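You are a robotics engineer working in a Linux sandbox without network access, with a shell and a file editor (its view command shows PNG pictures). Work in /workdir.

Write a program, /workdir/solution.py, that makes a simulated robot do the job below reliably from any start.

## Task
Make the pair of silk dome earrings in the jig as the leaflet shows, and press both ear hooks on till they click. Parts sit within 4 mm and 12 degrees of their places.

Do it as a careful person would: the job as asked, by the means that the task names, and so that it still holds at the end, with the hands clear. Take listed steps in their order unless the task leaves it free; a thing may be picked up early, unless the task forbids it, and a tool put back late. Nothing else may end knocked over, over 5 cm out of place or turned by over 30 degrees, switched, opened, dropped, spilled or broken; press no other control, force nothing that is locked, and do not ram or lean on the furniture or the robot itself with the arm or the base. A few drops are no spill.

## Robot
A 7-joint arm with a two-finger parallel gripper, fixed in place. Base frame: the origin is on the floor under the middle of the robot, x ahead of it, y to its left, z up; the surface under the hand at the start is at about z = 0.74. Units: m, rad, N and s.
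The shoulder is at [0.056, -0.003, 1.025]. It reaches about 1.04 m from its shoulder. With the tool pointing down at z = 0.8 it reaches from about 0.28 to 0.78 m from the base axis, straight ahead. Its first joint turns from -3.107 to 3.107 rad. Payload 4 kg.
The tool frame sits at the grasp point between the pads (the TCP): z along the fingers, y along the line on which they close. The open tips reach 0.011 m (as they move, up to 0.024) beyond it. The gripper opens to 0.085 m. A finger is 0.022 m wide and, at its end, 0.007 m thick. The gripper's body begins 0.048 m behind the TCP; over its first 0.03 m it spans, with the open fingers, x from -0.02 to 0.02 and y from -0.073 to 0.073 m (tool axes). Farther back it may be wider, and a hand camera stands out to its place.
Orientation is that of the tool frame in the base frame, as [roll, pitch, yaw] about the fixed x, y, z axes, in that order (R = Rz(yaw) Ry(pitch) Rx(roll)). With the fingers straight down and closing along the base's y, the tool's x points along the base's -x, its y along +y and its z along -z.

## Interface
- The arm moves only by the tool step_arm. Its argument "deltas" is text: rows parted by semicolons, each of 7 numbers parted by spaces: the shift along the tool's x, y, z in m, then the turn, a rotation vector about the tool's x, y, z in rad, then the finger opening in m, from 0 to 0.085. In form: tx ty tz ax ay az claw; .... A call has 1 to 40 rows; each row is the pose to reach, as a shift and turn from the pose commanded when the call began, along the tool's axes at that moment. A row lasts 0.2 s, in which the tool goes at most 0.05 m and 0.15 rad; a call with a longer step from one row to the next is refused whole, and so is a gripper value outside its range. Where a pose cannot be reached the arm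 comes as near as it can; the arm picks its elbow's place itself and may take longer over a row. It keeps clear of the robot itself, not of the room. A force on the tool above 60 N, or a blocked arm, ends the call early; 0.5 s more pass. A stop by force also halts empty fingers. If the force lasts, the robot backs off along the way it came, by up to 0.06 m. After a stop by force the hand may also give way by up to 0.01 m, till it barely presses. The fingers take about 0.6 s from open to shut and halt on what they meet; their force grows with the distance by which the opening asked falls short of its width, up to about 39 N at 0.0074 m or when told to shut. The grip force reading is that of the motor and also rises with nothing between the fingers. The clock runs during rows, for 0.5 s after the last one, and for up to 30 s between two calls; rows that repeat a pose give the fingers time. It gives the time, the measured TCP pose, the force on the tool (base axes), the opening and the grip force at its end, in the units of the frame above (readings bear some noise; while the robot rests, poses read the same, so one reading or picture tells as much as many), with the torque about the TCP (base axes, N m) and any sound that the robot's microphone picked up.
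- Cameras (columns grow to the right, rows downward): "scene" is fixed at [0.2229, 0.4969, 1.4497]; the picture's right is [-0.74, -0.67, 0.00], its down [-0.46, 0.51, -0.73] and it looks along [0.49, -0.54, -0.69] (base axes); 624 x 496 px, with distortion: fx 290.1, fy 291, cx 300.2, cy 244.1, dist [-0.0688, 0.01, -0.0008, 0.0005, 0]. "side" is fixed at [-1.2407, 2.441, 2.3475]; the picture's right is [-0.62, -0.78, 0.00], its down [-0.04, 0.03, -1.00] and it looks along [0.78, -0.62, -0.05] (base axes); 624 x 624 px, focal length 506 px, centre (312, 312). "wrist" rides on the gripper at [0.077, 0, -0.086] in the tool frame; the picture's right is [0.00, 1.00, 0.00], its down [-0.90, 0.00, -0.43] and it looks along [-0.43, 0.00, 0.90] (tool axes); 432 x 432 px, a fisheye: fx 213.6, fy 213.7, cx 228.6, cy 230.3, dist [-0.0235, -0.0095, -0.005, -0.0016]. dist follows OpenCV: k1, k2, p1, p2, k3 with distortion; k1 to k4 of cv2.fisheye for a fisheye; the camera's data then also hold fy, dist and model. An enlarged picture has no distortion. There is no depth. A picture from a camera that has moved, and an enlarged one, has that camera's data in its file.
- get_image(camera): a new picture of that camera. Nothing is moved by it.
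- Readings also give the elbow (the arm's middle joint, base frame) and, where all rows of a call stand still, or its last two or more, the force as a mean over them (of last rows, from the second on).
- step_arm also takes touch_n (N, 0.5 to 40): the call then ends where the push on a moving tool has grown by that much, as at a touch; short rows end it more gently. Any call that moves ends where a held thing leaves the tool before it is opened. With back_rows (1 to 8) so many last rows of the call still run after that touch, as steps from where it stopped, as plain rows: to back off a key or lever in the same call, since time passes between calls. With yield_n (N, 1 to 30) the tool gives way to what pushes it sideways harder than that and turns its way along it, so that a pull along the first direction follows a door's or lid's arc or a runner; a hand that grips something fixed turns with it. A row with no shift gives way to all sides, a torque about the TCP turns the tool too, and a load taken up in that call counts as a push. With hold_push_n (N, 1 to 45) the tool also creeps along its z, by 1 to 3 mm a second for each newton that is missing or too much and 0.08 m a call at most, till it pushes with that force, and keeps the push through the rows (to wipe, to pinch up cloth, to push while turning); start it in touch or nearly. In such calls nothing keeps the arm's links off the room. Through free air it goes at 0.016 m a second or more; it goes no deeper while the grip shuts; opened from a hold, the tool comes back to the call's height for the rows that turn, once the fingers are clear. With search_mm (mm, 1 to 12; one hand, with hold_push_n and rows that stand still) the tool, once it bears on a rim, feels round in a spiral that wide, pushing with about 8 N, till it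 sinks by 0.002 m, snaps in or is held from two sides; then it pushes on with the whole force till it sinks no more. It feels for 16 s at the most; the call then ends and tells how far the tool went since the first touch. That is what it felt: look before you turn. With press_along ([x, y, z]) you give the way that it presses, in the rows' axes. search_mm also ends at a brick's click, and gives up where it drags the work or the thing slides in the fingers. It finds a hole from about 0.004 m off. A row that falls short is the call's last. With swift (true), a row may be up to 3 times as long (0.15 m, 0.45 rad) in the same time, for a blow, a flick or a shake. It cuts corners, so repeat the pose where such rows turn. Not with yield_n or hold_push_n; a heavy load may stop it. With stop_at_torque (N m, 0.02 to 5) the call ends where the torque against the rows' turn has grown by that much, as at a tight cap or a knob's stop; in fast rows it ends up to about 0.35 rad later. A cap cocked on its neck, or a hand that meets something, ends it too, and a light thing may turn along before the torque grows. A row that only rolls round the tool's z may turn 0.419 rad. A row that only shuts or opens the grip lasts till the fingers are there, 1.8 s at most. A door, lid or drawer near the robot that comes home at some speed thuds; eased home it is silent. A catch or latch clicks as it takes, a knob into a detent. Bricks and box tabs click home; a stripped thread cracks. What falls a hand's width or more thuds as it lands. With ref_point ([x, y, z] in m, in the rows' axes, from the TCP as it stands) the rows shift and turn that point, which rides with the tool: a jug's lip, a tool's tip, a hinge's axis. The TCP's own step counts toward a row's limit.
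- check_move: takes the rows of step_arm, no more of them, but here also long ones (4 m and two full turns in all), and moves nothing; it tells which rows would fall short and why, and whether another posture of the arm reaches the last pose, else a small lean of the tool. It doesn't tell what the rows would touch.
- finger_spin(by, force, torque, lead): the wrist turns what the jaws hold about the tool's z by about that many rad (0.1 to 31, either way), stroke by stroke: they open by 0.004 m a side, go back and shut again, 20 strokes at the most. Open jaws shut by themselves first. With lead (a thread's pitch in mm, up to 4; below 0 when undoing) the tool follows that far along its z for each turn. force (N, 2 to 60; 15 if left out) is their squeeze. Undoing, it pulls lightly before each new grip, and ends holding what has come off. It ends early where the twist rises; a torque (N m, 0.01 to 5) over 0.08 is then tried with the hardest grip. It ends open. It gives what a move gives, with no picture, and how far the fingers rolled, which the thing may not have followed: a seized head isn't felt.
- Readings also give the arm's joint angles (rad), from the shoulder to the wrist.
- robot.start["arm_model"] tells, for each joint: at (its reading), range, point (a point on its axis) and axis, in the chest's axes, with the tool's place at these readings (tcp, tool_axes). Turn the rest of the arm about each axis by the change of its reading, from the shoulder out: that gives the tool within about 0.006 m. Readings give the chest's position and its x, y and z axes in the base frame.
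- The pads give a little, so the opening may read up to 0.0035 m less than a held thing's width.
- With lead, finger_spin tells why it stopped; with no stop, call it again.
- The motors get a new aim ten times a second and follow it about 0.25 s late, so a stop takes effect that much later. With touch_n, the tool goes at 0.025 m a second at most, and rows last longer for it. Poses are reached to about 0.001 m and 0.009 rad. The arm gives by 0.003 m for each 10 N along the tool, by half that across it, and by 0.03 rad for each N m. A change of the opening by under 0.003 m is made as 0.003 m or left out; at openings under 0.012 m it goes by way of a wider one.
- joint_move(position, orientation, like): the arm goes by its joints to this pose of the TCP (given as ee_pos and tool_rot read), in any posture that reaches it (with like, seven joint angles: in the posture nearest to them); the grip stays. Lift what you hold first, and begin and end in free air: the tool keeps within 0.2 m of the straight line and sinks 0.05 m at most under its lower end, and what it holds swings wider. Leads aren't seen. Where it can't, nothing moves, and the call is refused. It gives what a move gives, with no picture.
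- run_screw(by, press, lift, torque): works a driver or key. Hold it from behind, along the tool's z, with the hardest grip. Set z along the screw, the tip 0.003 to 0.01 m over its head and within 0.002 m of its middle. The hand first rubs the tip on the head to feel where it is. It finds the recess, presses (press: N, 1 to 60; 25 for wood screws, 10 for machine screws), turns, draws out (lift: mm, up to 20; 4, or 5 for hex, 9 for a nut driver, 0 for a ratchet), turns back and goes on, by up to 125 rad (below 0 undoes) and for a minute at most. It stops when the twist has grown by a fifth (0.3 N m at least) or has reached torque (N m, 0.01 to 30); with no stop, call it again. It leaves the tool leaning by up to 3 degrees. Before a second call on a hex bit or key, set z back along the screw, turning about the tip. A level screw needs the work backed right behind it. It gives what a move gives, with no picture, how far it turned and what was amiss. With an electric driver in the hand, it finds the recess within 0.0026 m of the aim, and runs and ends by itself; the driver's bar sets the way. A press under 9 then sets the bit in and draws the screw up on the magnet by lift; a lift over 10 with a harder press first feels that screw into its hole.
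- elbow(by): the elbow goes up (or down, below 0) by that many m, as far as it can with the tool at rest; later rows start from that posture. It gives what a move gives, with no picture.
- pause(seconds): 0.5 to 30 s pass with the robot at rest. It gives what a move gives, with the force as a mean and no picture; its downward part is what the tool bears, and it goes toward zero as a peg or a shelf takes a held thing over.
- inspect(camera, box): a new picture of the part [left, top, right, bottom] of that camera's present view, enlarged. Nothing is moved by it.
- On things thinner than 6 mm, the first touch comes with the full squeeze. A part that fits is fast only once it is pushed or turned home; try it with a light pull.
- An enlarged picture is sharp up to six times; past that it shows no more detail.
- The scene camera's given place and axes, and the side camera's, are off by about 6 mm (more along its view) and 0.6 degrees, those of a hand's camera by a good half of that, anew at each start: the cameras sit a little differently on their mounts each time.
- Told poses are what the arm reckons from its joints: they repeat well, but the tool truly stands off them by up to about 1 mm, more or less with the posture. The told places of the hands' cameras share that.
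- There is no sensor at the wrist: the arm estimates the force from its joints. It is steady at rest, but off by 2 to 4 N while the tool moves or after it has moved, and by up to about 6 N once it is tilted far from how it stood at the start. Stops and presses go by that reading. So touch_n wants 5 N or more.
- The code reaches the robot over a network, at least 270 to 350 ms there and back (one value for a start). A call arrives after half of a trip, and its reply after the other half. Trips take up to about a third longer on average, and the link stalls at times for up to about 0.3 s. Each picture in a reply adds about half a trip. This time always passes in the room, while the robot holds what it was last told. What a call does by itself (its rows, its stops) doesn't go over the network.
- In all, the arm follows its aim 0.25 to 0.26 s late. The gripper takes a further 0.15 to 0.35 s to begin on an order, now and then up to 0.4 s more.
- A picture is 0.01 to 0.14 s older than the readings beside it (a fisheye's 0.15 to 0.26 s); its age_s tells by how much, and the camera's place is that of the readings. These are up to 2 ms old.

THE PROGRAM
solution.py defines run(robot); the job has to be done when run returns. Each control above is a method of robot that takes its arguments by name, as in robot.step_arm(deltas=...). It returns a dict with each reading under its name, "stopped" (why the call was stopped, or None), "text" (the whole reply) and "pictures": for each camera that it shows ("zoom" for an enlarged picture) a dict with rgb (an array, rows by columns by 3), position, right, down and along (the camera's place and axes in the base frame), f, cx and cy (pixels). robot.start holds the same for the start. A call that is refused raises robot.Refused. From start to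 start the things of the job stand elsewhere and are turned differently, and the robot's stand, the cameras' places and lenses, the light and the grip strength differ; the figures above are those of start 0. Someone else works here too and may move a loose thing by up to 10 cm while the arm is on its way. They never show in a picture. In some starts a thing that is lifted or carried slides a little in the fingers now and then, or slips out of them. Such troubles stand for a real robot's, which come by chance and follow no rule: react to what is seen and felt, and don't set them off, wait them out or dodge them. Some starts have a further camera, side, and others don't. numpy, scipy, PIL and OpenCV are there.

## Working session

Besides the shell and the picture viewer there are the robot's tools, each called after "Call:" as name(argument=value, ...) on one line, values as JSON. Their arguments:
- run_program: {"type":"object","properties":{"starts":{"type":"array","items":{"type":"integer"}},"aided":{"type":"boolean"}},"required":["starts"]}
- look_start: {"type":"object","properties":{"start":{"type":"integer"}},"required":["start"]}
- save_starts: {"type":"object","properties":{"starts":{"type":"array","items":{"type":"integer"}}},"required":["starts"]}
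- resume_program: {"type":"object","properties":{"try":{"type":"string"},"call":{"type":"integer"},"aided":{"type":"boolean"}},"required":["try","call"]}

Start 0 reads:
time: 0.0
ee_pos: [0.3165, -0.329, 1.0037]
tool_rot: [-3.141, 0.0, -3.138]
force: [0.0, 0.0, 0.0]
moment: [0.0, 0.0, 0.0]
grip_width: 0.0853
grip_force: 0.0
joint angles: [-0.897, 0.298, 0.019, 1.642, -0.005, 1.201, -2.222]
elbow: [0.133, -0.0999, 1.4271]
chest position: [0.0001, 0.0, 1.0248]
chest axes: [[1.0, 0.0004, 0.0], [-0.0004, 1.0, 0.0], [0.0, 0.0, 1.0]]
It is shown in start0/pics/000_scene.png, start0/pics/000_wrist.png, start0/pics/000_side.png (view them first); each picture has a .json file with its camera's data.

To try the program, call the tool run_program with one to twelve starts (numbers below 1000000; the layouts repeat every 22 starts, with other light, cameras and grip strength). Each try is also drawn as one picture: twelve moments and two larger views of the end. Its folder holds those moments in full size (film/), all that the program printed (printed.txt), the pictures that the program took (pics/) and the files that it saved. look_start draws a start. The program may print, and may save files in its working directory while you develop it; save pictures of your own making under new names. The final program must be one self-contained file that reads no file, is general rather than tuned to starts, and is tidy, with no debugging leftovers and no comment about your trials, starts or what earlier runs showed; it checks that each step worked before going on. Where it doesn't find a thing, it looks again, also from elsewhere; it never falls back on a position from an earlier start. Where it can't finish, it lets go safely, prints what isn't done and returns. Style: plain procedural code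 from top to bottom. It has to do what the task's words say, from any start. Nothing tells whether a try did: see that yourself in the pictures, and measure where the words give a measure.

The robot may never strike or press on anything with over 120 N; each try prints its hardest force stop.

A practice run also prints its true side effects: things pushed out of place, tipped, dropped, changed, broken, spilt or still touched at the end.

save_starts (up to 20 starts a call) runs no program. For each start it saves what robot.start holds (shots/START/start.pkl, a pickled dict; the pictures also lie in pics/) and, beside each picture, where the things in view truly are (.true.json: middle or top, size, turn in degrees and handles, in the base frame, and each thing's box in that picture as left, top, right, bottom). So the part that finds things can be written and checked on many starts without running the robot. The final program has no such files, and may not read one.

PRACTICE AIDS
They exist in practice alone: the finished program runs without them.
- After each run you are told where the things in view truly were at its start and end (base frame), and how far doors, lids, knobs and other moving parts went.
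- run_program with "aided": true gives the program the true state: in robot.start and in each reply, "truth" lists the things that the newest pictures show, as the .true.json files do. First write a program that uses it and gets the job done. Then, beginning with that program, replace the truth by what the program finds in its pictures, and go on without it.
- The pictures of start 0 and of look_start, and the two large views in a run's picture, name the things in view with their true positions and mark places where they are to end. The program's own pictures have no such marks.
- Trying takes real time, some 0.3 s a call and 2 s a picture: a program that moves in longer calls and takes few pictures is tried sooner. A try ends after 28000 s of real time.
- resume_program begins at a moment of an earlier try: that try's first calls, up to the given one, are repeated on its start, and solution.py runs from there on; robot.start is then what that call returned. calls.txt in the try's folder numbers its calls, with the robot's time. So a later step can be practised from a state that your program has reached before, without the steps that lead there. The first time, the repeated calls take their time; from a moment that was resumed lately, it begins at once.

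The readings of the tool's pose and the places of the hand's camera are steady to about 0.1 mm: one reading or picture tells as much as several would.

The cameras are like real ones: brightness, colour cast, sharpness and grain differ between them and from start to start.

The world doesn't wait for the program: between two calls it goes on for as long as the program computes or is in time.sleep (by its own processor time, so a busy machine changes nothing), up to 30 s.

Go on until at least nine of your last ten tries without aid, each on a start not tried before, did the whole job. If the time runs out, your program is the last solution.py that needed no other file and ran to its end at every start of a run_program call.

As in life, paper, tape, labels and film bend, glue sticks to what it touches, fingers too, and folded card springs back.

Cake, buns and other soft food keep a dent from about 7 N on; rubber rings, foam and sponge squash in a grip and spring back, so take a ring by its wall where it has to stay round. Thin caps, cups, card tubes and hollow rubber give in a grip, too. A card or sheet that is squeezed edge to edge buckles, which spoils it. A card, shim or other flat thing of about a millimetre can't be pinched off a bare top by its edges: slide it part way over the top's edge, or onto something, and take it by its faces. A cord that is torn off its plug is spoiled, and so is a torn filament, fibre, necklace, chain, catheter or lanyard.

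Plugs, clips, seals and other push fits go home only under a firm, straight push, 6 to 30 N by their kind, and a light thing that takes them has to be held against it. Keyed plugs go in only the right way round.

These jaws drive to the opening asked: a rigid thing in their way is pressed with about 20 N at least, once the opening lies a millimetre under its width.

```bash
cd /workdir; ls -laR . | head -50; cat start0/pics/*.json; nproc; free -g; python3 -V
```

```text
.:
total 16
drwxr-xr-x  4 agent agent 4096 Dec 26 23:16 .
drwxr-xr-x 22 root  root  4096 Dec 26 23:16 ..
drwxr-xr-x  2 agent agent 4096 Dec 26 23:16 pics
drwxr-xr-x  3 agent agent 4096 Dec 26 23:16 start0

./pics:
total 8
drwxr-xr-x 2 agent agent 4096 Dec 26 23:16 .
drwxr-xr-x 4 agent agent 4096 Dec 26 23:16 ..

./start0:
total 12
drwxr-xr-x 3 agent agent 4096 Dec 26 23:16 .
drwxr-xr-x 4 agent agent 4096 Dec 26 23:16 ..
drwxr-xr-x 2 agent agent 4096 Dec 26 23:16 pics

./start0/pics:
total 1076
drwxr-xr-x 2 agent agent   4096 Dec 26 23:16 .
drwxr-xr-x 3 agent agent   4096 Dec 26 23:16 ..
-rw-r--r-- 1 agent agent    275 Jan  1  1970 000_scene.json
-rw-r--r-- 1 agent agent 400874 Jan  1  1970 000_scene.png
-rw-r--r-- 1 agent agent    198 Jan  1  1970 000_side.json
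-rw-r--r-- 1 agent agent 463299 Jan  1  1970 000_side.png
-rw-r--r-- 1 agent agent    272 Jan  1  1970 000_wrist.json
-rw-r--r-- 1 agent agent 209609 Jan  1  1970 000_wrist.png
{"position": [0.2229, 0.4969, 1.4497], "right": [-0.7443, -0.6678, 0.0], "down": [-0.4585, 0.511, -0.7271], "along": [0.4856, -0.5412, -0.6865], "f": 290.1, "cx": 300.2, "cy": 244.1, "fy": 291.0, "dist": [-0.0688, 0.01, -0.0008, 0.0005, 0], "model": "radial", "age_s": 0.019}{"position": [-1.2407, 2.441, 2.3475], "right": [-0.6218, -0.7832, 0.0], "down": [-0.0366, 0.029, -0.9989], "along": [0.7823, -0.6211, -0.0467], "f": 505.7, "cx": 312.0, "cy": 312.0, "age_s": 0.026}{"position": [0.2395, -0.329, 1.0892], "right": [-0.0025, 1.0, -0.0004], "down": [0.9023, 0.0024, 0.431], "along": [0.431, 0.0007, -0.9023], "f": 213.6, "cx": 228.6, "cy": 230.3, "fy": 213.7, "dist": [-0.0235, -0.0095, -0.005, -0.0016], "model": "fisheye", "age_s": 0.167}2
               total        used        free      shared  buff/cache   available
Mem:               3           0           3           0           0           3
Swap:              0           0           0
Python 3.13.15
```

View /workdir/start0/pics/000_scene.png

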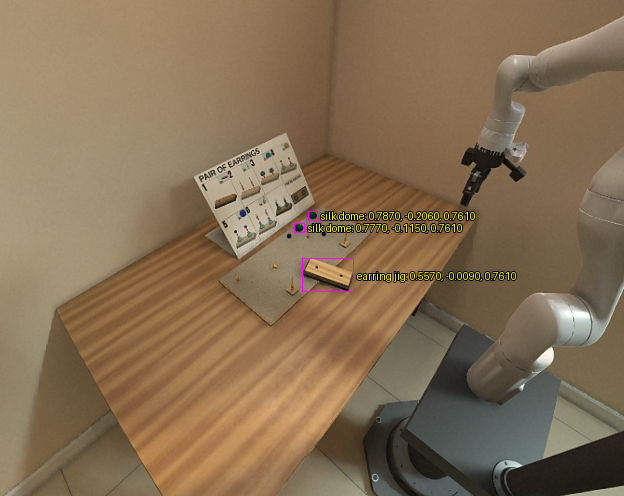

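View /workdir/start0/pics/000_wrist.png

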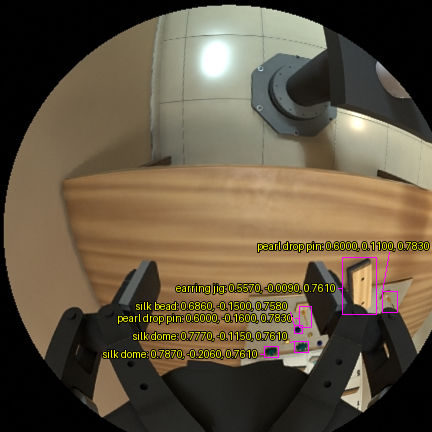

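View /workdir/start0/pics/000_side.png

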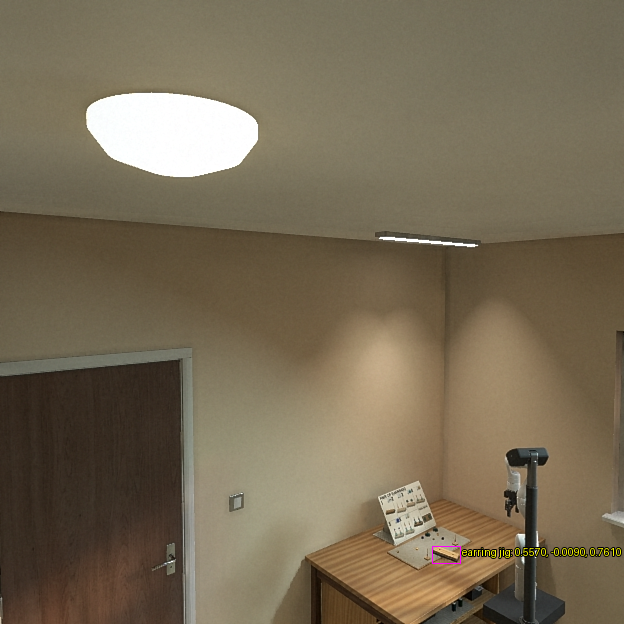

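Call:
save_starts(starts=[0,1,2,3,4,5,6,7,8,9,10,11])

```text
shots/0: start.pkl, pics/000_scene.true.json, pics/000_wrist.true.json, pics/000_side.true.json
shots/1: start.pkl, pics/000_scene.true.json, pics/000_wrist.true.json, pics/000_side.true.json
shots/2: start.pkl, pics/000_scene.true.json, pics/000_wrist.true.json, pics/000_side.true.json
shots/3: start.pkl, pics/000_scene.true.json, pics/000_wrist.true.json, pics/000_side.true.json
shots/4: start.pkl, pics/000_scene.true.json, pics/000_wrist.true.json
shots/5: start.pkl, pics/000_scene.true.json, pics/000_wrist.true.json, pics/000_side.true.json
shots/6: start.pkl, pics/000_scene.true.json, pics/000_wrist.true.json, pics/000_side.true.json
shots/7: start.pkl, pics/000_scene.true.json, pics/000_wrist.true.json
shots/8: start.pkl, pics/000_scene.true.json, pics/000_wrist.true.json
shots/9: start.pkl, pics/000_scene.true.json, pics/000_wrist.true.json, pics/000_side.true.json
shots/10: start.pkl, pics/000_scene.true.json, pics/000_wrist.true.json, pics/000_side.true.json
shots/11: start.pkl, pics/000_scene.true.json, pics/000_wrist.true.json, pics/000_side.true.json
```

```bash
cd /workdir; cat > solution.py <<'E'
import numpy as np
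def run(robot):
    print({k:(v if k!='pictures' else list(v)) for k,v in robot.start.items()})
    r=robot.inspect(camera='scene',box=[185,125,325,265])
    print(r['text'])
    print({k:v for k,v in r['pictures']['zoom'].items() if k!='rgb'}, r['pictures']['zoom']['rgb'].shape)
    r=robot.inspect(camera='scene',box=[215,180,375,340])
    r=robot.inspect(camera='scene',box=[195,140,265,210])
    r=robot.inspect(camera='scene',box=[245,130,315,200])
    r=robot.inspect(camera='scene',box=[210,190,280,260])
    r=robot.inspect(camera='scene',box=[260,160,330,230])
E
```

```text
(no output)
```

Call:
run_program(starts=[0], aided=true)

```text
start 0: the program ran to its end; ended at 3 s after 6 calls; force stops 0; side effects: none; picture: runs/002_start0/film.png
truly, at the start (base frame, m): earring jig middle [0.557, -0.009, 0.761], turned 22.0 degrees; pearl drop pin middle [0.6, 0.11, 0.783], turned -90.0 degrees; silk dome middle [0.787, -0.206, 0.761], turned -74.0 degrees; pearl drop pin middle [0.6, -0.16, 0.783], turned -90.0 degrees; silk dome middle [0.777, -0.115, 0.761], turned 40.0 degrees; silk bead middle [0.686, -0.15, 0.758], turned -19.0 degrees
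truly, at the end (base frame, m): earring jig middle [0.557, -0.009, 0.761], turned 22.0 degrees; pearl drop pin middle [0.6, 0.11, 0.783], turned -90.0 degrees; silk dome middle [0.787, -0.206, 0.761], turned -74.0 degrees; pearl drop pin middle [0.6, -0.16, 0.783], turned -90.0 degrees; silk dome middle [0.777, -0.115, 0.761], turned 40.0 degrees; silk bead middle [0.686, -0.15, 0.758], turned -19.0 degrees; ear hook middle [0.743, -0.174, 0.757], turned 29.0 degrees
 [0.0001, 0.0, 1.0248]\nchest axes: [[1.0, 0.0004, 0.0], [-0.0004, 1.0, 0.0], [0.0, 0.0, 1.0]]', 'time': 0.0, 'ee_pos': [0.3165, -0.329, 1.0037], 'tool_rot': [-3.141, 0.0, -3.138], 'force': [0.0, 0.0, 0.0], 'moment': [0.0, 0.0, 0.0], 'grip_width': 0.0853, 'grip_force': 0.0, 'joint angles': [-0.897, 0.298, 0.019, 1.642, -0.005, 1.201, -2.222], 'elbow': [0.133, -0.0999, 1.4271], 'chest position': [0.0001, 0.0, 1.0248], 'chest axes': [[1.0, 0.0004, 0.0], [-0.0004, 1.0, 0.0], [0.0, 0.0, 1.0]], 'truth': [{'name': 'earring jig', 'centre': [0.557, -0.009, 0.761], 'size': [0.15, 0.064, 0.023], 'yaw': 22.0, 'tilt': 7, 'foot_top_z': [0.74, 0.782]}, {'name': 'pearl drop pin', 'centre': [0.6, 0.11, 0.783], 'size': [0.009, 0.009, 0.064], 'yaw': -90.0, 'tilt': 0, 'foot_top_z': [0.751, 0.815]}, {'name': 'silk dome', 'centre': [0.787, -0.206, 0.761], 'size': [0.036, 0.036, 0.02], 'yaw': -74.0, 'tilt': 0, 'foot_top_z': [0.751, 0.772]}, {'name': 'pearl drop pin', 'centre': [0.6, -0.16, 0.783], 'size': [0.009, 0.009, 0.064], 'yaw': -90.0, 'tilt': 0, 'foot_top_z': [0.751, 0.815]}, {'name': 'silk dome', 'centre': [0.777, -0.115, 0.761], 'size': [0.036, 0.036, 0.02], 'yaw': 40.0, 'tilt': 0, 'foot_top_z': [0.751, 0.772]}, {'name': 'silk bead', 'centre': [0.686, -0.15, 0.758], 'size': [0.018, 0.018, 0.014], 'yaw': -19.0, 'tilt':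 0, 'foot_top_z': [0.751, 0.765]}], 'pictures': ['scene', 'wrist', 'side'], 'arm_model': {'at': [-0.89727, 0.29863, 0.0192, 1.64218, -0.00541, 1.20026, -2.22128], 'range': [[-3.05433, 3.05433], [-2.19911, 2.19911], [-3.05433, 3.05433], [0.03491, 2.53073], [-3.05433, 3.05433], [-2.04204, 2.04204], [-3.05433, 3.05433]], 'point': [[0.06, 0.0, -0.1284], [0.0558, -0.0034, 0.0], [0.0894, -0.0557, 0.2011], [0.1331, -0.1002, 0.4021], [0.2562, -0.2507, 0.3267], [0.3163, -0.329, 0.2884], [0.3165, -0.329, 0.121]], 'axis': [[0.0, 0.0, 1.0], [0.7816, 0.6237, 0.0], [-0.1835, 0.2299, -0.9558], [0.7929, 0.6093, -0.0056], [-0.5665, 0.7405, 0.3615], [0.7941, 0.6077, -0.0006], [0.0001, 0.0008, 1.0]], 'slides': [False, False, False, False, False, False, False], 'tcp': [0.3164, -0.3291, -0.0211], 'tool_axes': [[-1.0, -0.0027, 0.0001], [-0.0027, 1.0, -0.0008], [-0.0001, -0.0008, -1.0]]}}
3.49 times; it has an f, cx and cy of its own
{'position': array([0.2229, 0.4969, 1.4497]), 'right': array([-0.7443, -0.6678,  0.    ]), 'down': array([-0.4585,  0.511 , -0.7271]), 'along': array([ 0.4856, -0.5412, -0.6865]), 'f': 1011.5, 'cx': 473.7, 'cy': 422.9, 'age_s': 0.038} (497, 624, 3)
```

```bash
cd /workdir; ls -R runs | head -60; cat shots/0/pics/*.true.json; cat runs/002_start0/calls.txt; head -c 3000 runs/002_start0/printed.txt
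```

```text
runs:
002_start0

runs/002_start0:
calls.txt
film
film.png
pics
printed.txt
solution.py

runs/002_start0/film:
00_0s.png
01_0s.png
02_0s.png
03_0s.png
04_0s.png
05_0s.png
06_3s.png
07_3s.png
08_3s.png
09_3s.png
10_3s.png
11_3s.png

runs/002_start0/pics:
000_scene.json
000_scene.png
000_side.json
000_side.png
000_wrist.json
000_wrist.png
001_zoom.json
001_zoom.png
002_zoom.json
002_zoom.png
003_zoom.json
003_zoom.png
004_zoom.json
004_zoom.png
005_zoom.json
005_zoom.png
006_zoom.json
006_zoom.png
{"time_s": 0.0, "things": [{"name": "earring jig", "centre": [0.557, -0.009, 0.761], "size": [0.15, 0.064, 0.023], "yaw": 22.0, "tilt": 7, "foot_top_z": [0.74, 0.782], "box": [302, 258, 353, 291]}, {"name": "pearl drop pin", "centre": [0.6, 0.11, 0.783], "size": [0.009, 0.009, 0.064], "yaw": -90.0, "tilt": 0, "foot_top_z": [0.751, 0.815]}, {"name": "silk dome", "centre": [0.787, -0.206, 0.761], "size": [0.036, 0.036, 0.02], "yaw": -74.0, "tilt": 0, "foot_top_z": [0.751, 0.772], "box": [308, 211, 317, 220]}, {"name": "pearl drop pin", "centre": [0.6, -0.16, 0.783], "size": [0.009, 0.009, 0.064], "yaw": -90.0, "tilt": 0, "foot_top_z": [0.751, 0.815]}, {"name": "silk dome", "centre": [0.777, -0.115, 0.761], "size": [0.036, 0.036, 0.02], "yaw": 40.0, "tilt": 0, "foot_top_z": [0.751, 0.772], "box": [294, 223, 304, 232]}, {"name": "silk bead", "centre": [0.686, -0.15, 0.758], "size": [0.018, 0.018, 0.014], "yaw": -19.0, "tilt": 0, "foot_top_z": [0.751, 0.765]}]}{"time_s": 0.0, "things": [{"name": "earring jig", "centre": [0.557, -0.009, 0.761], "size": [0.15, 0.064, 0.023], "yaw": 22.0, "tilt": 7, "foot_top_z": [0.74, 0.782], "box": [432, 546, 460, 563]}, {"name": "pearl drop pin", "centre": [0.6, 0.11, 0.783], "size": [0.009, 0.009, 0.064], "yaw": -90.0, "tilt": 0, "foot_top_z":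 [0.751, 0.815]}, {"name": "silk dome", "centre": [0.787, -0.206, 0.761], "size": [0.036, 0.036, 0.02], "yaw": -74.0, "tilt": 0, "foot_top_z": [0.751, 0.772]}, {"name": "pearl drop pin", "centre": [0.6, -0.16, 0.783], "size": [0.009, 0.009, 0.064], "yaw": -90.0, "tilt": 0, "foot_top_z": [0.751, 0.815]}, {"name": "silk dome", "centre": [0.777, -0.115, 0.761], "size": [0.036, 0.036, 0.02], "yaw": 40.0, "tilt": 0, "foot_top_z": [0.751, 0.772]}, {"name": "silk bead", "centre": [0.686, -0.15, 0.758], "size": [0.018, 0.018, 0.014], "yaw": -19.0, "tilt": 0, "foot_top_z": [0.751, 0.765]}]}{"time_s": 0.0, "things": [{"name": "earring jig", "centre": [0.557, -0.009, 0.761], "size": [0.15, 0.064, 0.023], "yaw": 22.0, "tilt": 7, "foot_top_z": [0.74, 0.782], "box": [342, 257, 376, 314]}, {"name": "pearl drop pin", "centre": [0.6, 0.11, 0.783], "size": [0.009, 0.009, 0.064], "yaw": -90.0, "tilt": 0, "foot_top_z": [0.751, 0.815], "box": [382, 291, 397, 312]}, {"name": "silk dome", "centre": [0.787, -0.206, 0.761], "size": [0.036, 0.036, 0.02], "yaw": -74.0, "tilt": 0, "foot_top_z": [0.751, 0.772], "box": [264, 346, 278, 357]}, {"name": "pearl drop pin", "centre": [0.6, -0.16, 0.783], "size": [0.009, 0.009, 0.064], "yaw": -90.0, "tilt": 0, "foot_top_z": [0.751, 0.815], "box": [299, 306, 311, 327]}, {"name": "silk dome", "centre": [0.777, -0.115, 0.761], "size": [0.036, 0.036, 0.02], "yaw": 40.0, "tilt": 0, "foot_top_z": [0.751, 0.772], "box": [294, 341, 308, 352]}, {"name": "silk bead", "centre": [0.686, -0.15, 0.758], "size": [0.018, 0.018, 0.014], "yaw": -19.0, "tilt": 0, "foot_top_z": [0.751, 0.765], "box": [294, 325, 302, 333]}]}1 0.2 s inspect
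2 0.8 s inspect
3 1.3 s inspect
4 1.8 s inspect
5 2.4 s inspect
6 2.9 s inspect
{'stopped': None, 'text': 'time: 0.0\nee_pos: [0.3165, -0.329, 1.0037]\ntool_rot: [-3.141, 0.0, -3.138]\nforce: [0.0, 0.0, 0.0]\nmoment: [0.0, 0.0, 0.0]\ngrip_width: 0.0853\ngrip_force: 0.0\njoint angles: [-0.897, 0.298, 0.019, 1.642, -0.005, 1.201, -2.222]\nelbow: [0.133, -0.0999, 1.4271]\nchest position: [0.0001, 0.0, 1.0248]\nchest axes: [[1.0, 0.0004, 0.0], [-0.0004, 1.0, 0.0], [0.0, 0.0, 1.0]]', 'time': 0.0, 'ee_pos': [0.3165, -0.329, 1.0037], 'tool_rot': [-3.141, 0.0, -3.138], 'force': [0.0, 0.0, 0.0], 'moment': [0.0, 0.0, 0.0], 'grip_width': 0.0853, 'grip_force': 0.0, 'joint angles': [-0.897, 0.298, 0.019, 1.642, -0.005, 1.201, -2.222], 'elbow': [0.133, -0.0999, 1.4271], 'chest position': [0.0001, 0.0, 1.0248], 'chest axes': [[1.0, 0.0004, 0.0], [-0.0004, 1.0, 0.0], [0.0, 0.0, 1.0]], 'truth': [{'name': 'earring jig', 'centre': [0.557, -0.009, 0.761], 'size': [0.15, 0.064, 0.023], 'yaw': 22.0, 'tilt': 7, 'foot_top_z': [0.74, 0.782]}, {'name': 'pearl drop pin', 'centre': [0.6, 0.11, 0.783], 'size': [0.009, 0.009, 0.064], 'yaw': -90.0, 'tilt': 0, 'foot_top_z': [0.751, 0.815]}, {'name': 'silk dome', 'centre': [0.787, -0.206, 0.761], 'size': [0.036, 0.036, 0.02], 'yaw': -74.0, 'tilt': 0, 'foot_top_z': [0.751, 0.772]}, {'name': 'pearl drop pin', 'centre': [0.6, -0.16, 0.783], 'size': [0.009, 0.009, 0.064], 'yaw': -90.0, 'tilt': 0, 'foot_top_z': [0.751, 0.815]}, {'name': 'silk dome', 'centre': [0.777, -0.115, 0.761], 'size': [0.036, 0.036, 0.02], 'yaw': 40.0, 'tilt': 0, 'foot_top_z': [0.751, 0.772]}, {'name': 'silk bead', 'centre': [0.686, -0.15, 0.758], 'size': [0.018, 0.018, 0.014], 'yaw': -19.0, 'tilt': 0, 'foot_top_z': [0.751, 0.765]}], 'pictures': ['scene', 'wrist', 'side'], 'arm_model':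 {'at': [-0.89727, 0.29863, 0.0192, 1.64218, -0.00541, 1.20026, -2.22128], 'range': [[-3.05433, 3.05433], [-2.19911, 2.19911], [-3.05433, 3.05433], [0.03491, 2.53073], [-3.05433, 3.05433], [-2.04204, 2.04204], [-3.05433, 3.05433]], 'point': [[0.06, 0.0, -0.1284], [0.0558, -0.0034, 0.0], [0.0894, -0.0557, 0.2011], [0.1331, -0.1002, 0.4021], [0.2562, -0.2507, 0.3267], [0.3163, -0.329, 0.2884], [0.3165, -0.329, 0.121]], 'axis': [[0.0, 0.0, 1.0], [0.7816, 0.6237, 0.0], [-0.1835, 0.2299, -0.9558], [0.7929, 0.6093, -0.0056], [-0.5665, 0.7405, 0.3615], [0.7941, 0.6077, -0.0006], [0.0001, 0.0008, 1.0]], 'slides': [False, False, False, False, False, False, False], 'tcp': [0.3164, -0.3291, -0.0211], 'tool_axes': [[-1.0, -0.0027, 0.0001], [-0.0027, 1.0, -0.0008], [-0.0001, -0.0008, -1.0]]}}
3.49 times; it has an f, cx and cy of its own
{'position': array([0.2229, 0.4969, 1.4497]), 'right': array([-0.7443, -0.6678,  0.    ]), 'down': array([-0.4585,  0.511 , -0.7271]), 'along': array([ 0.4856, -0.5412, -0.6865]), 'f': 1011.5, 'cx': 473.7, 'cy': 422.9, 'age_s': 0.038} (497, 624, 3)
```

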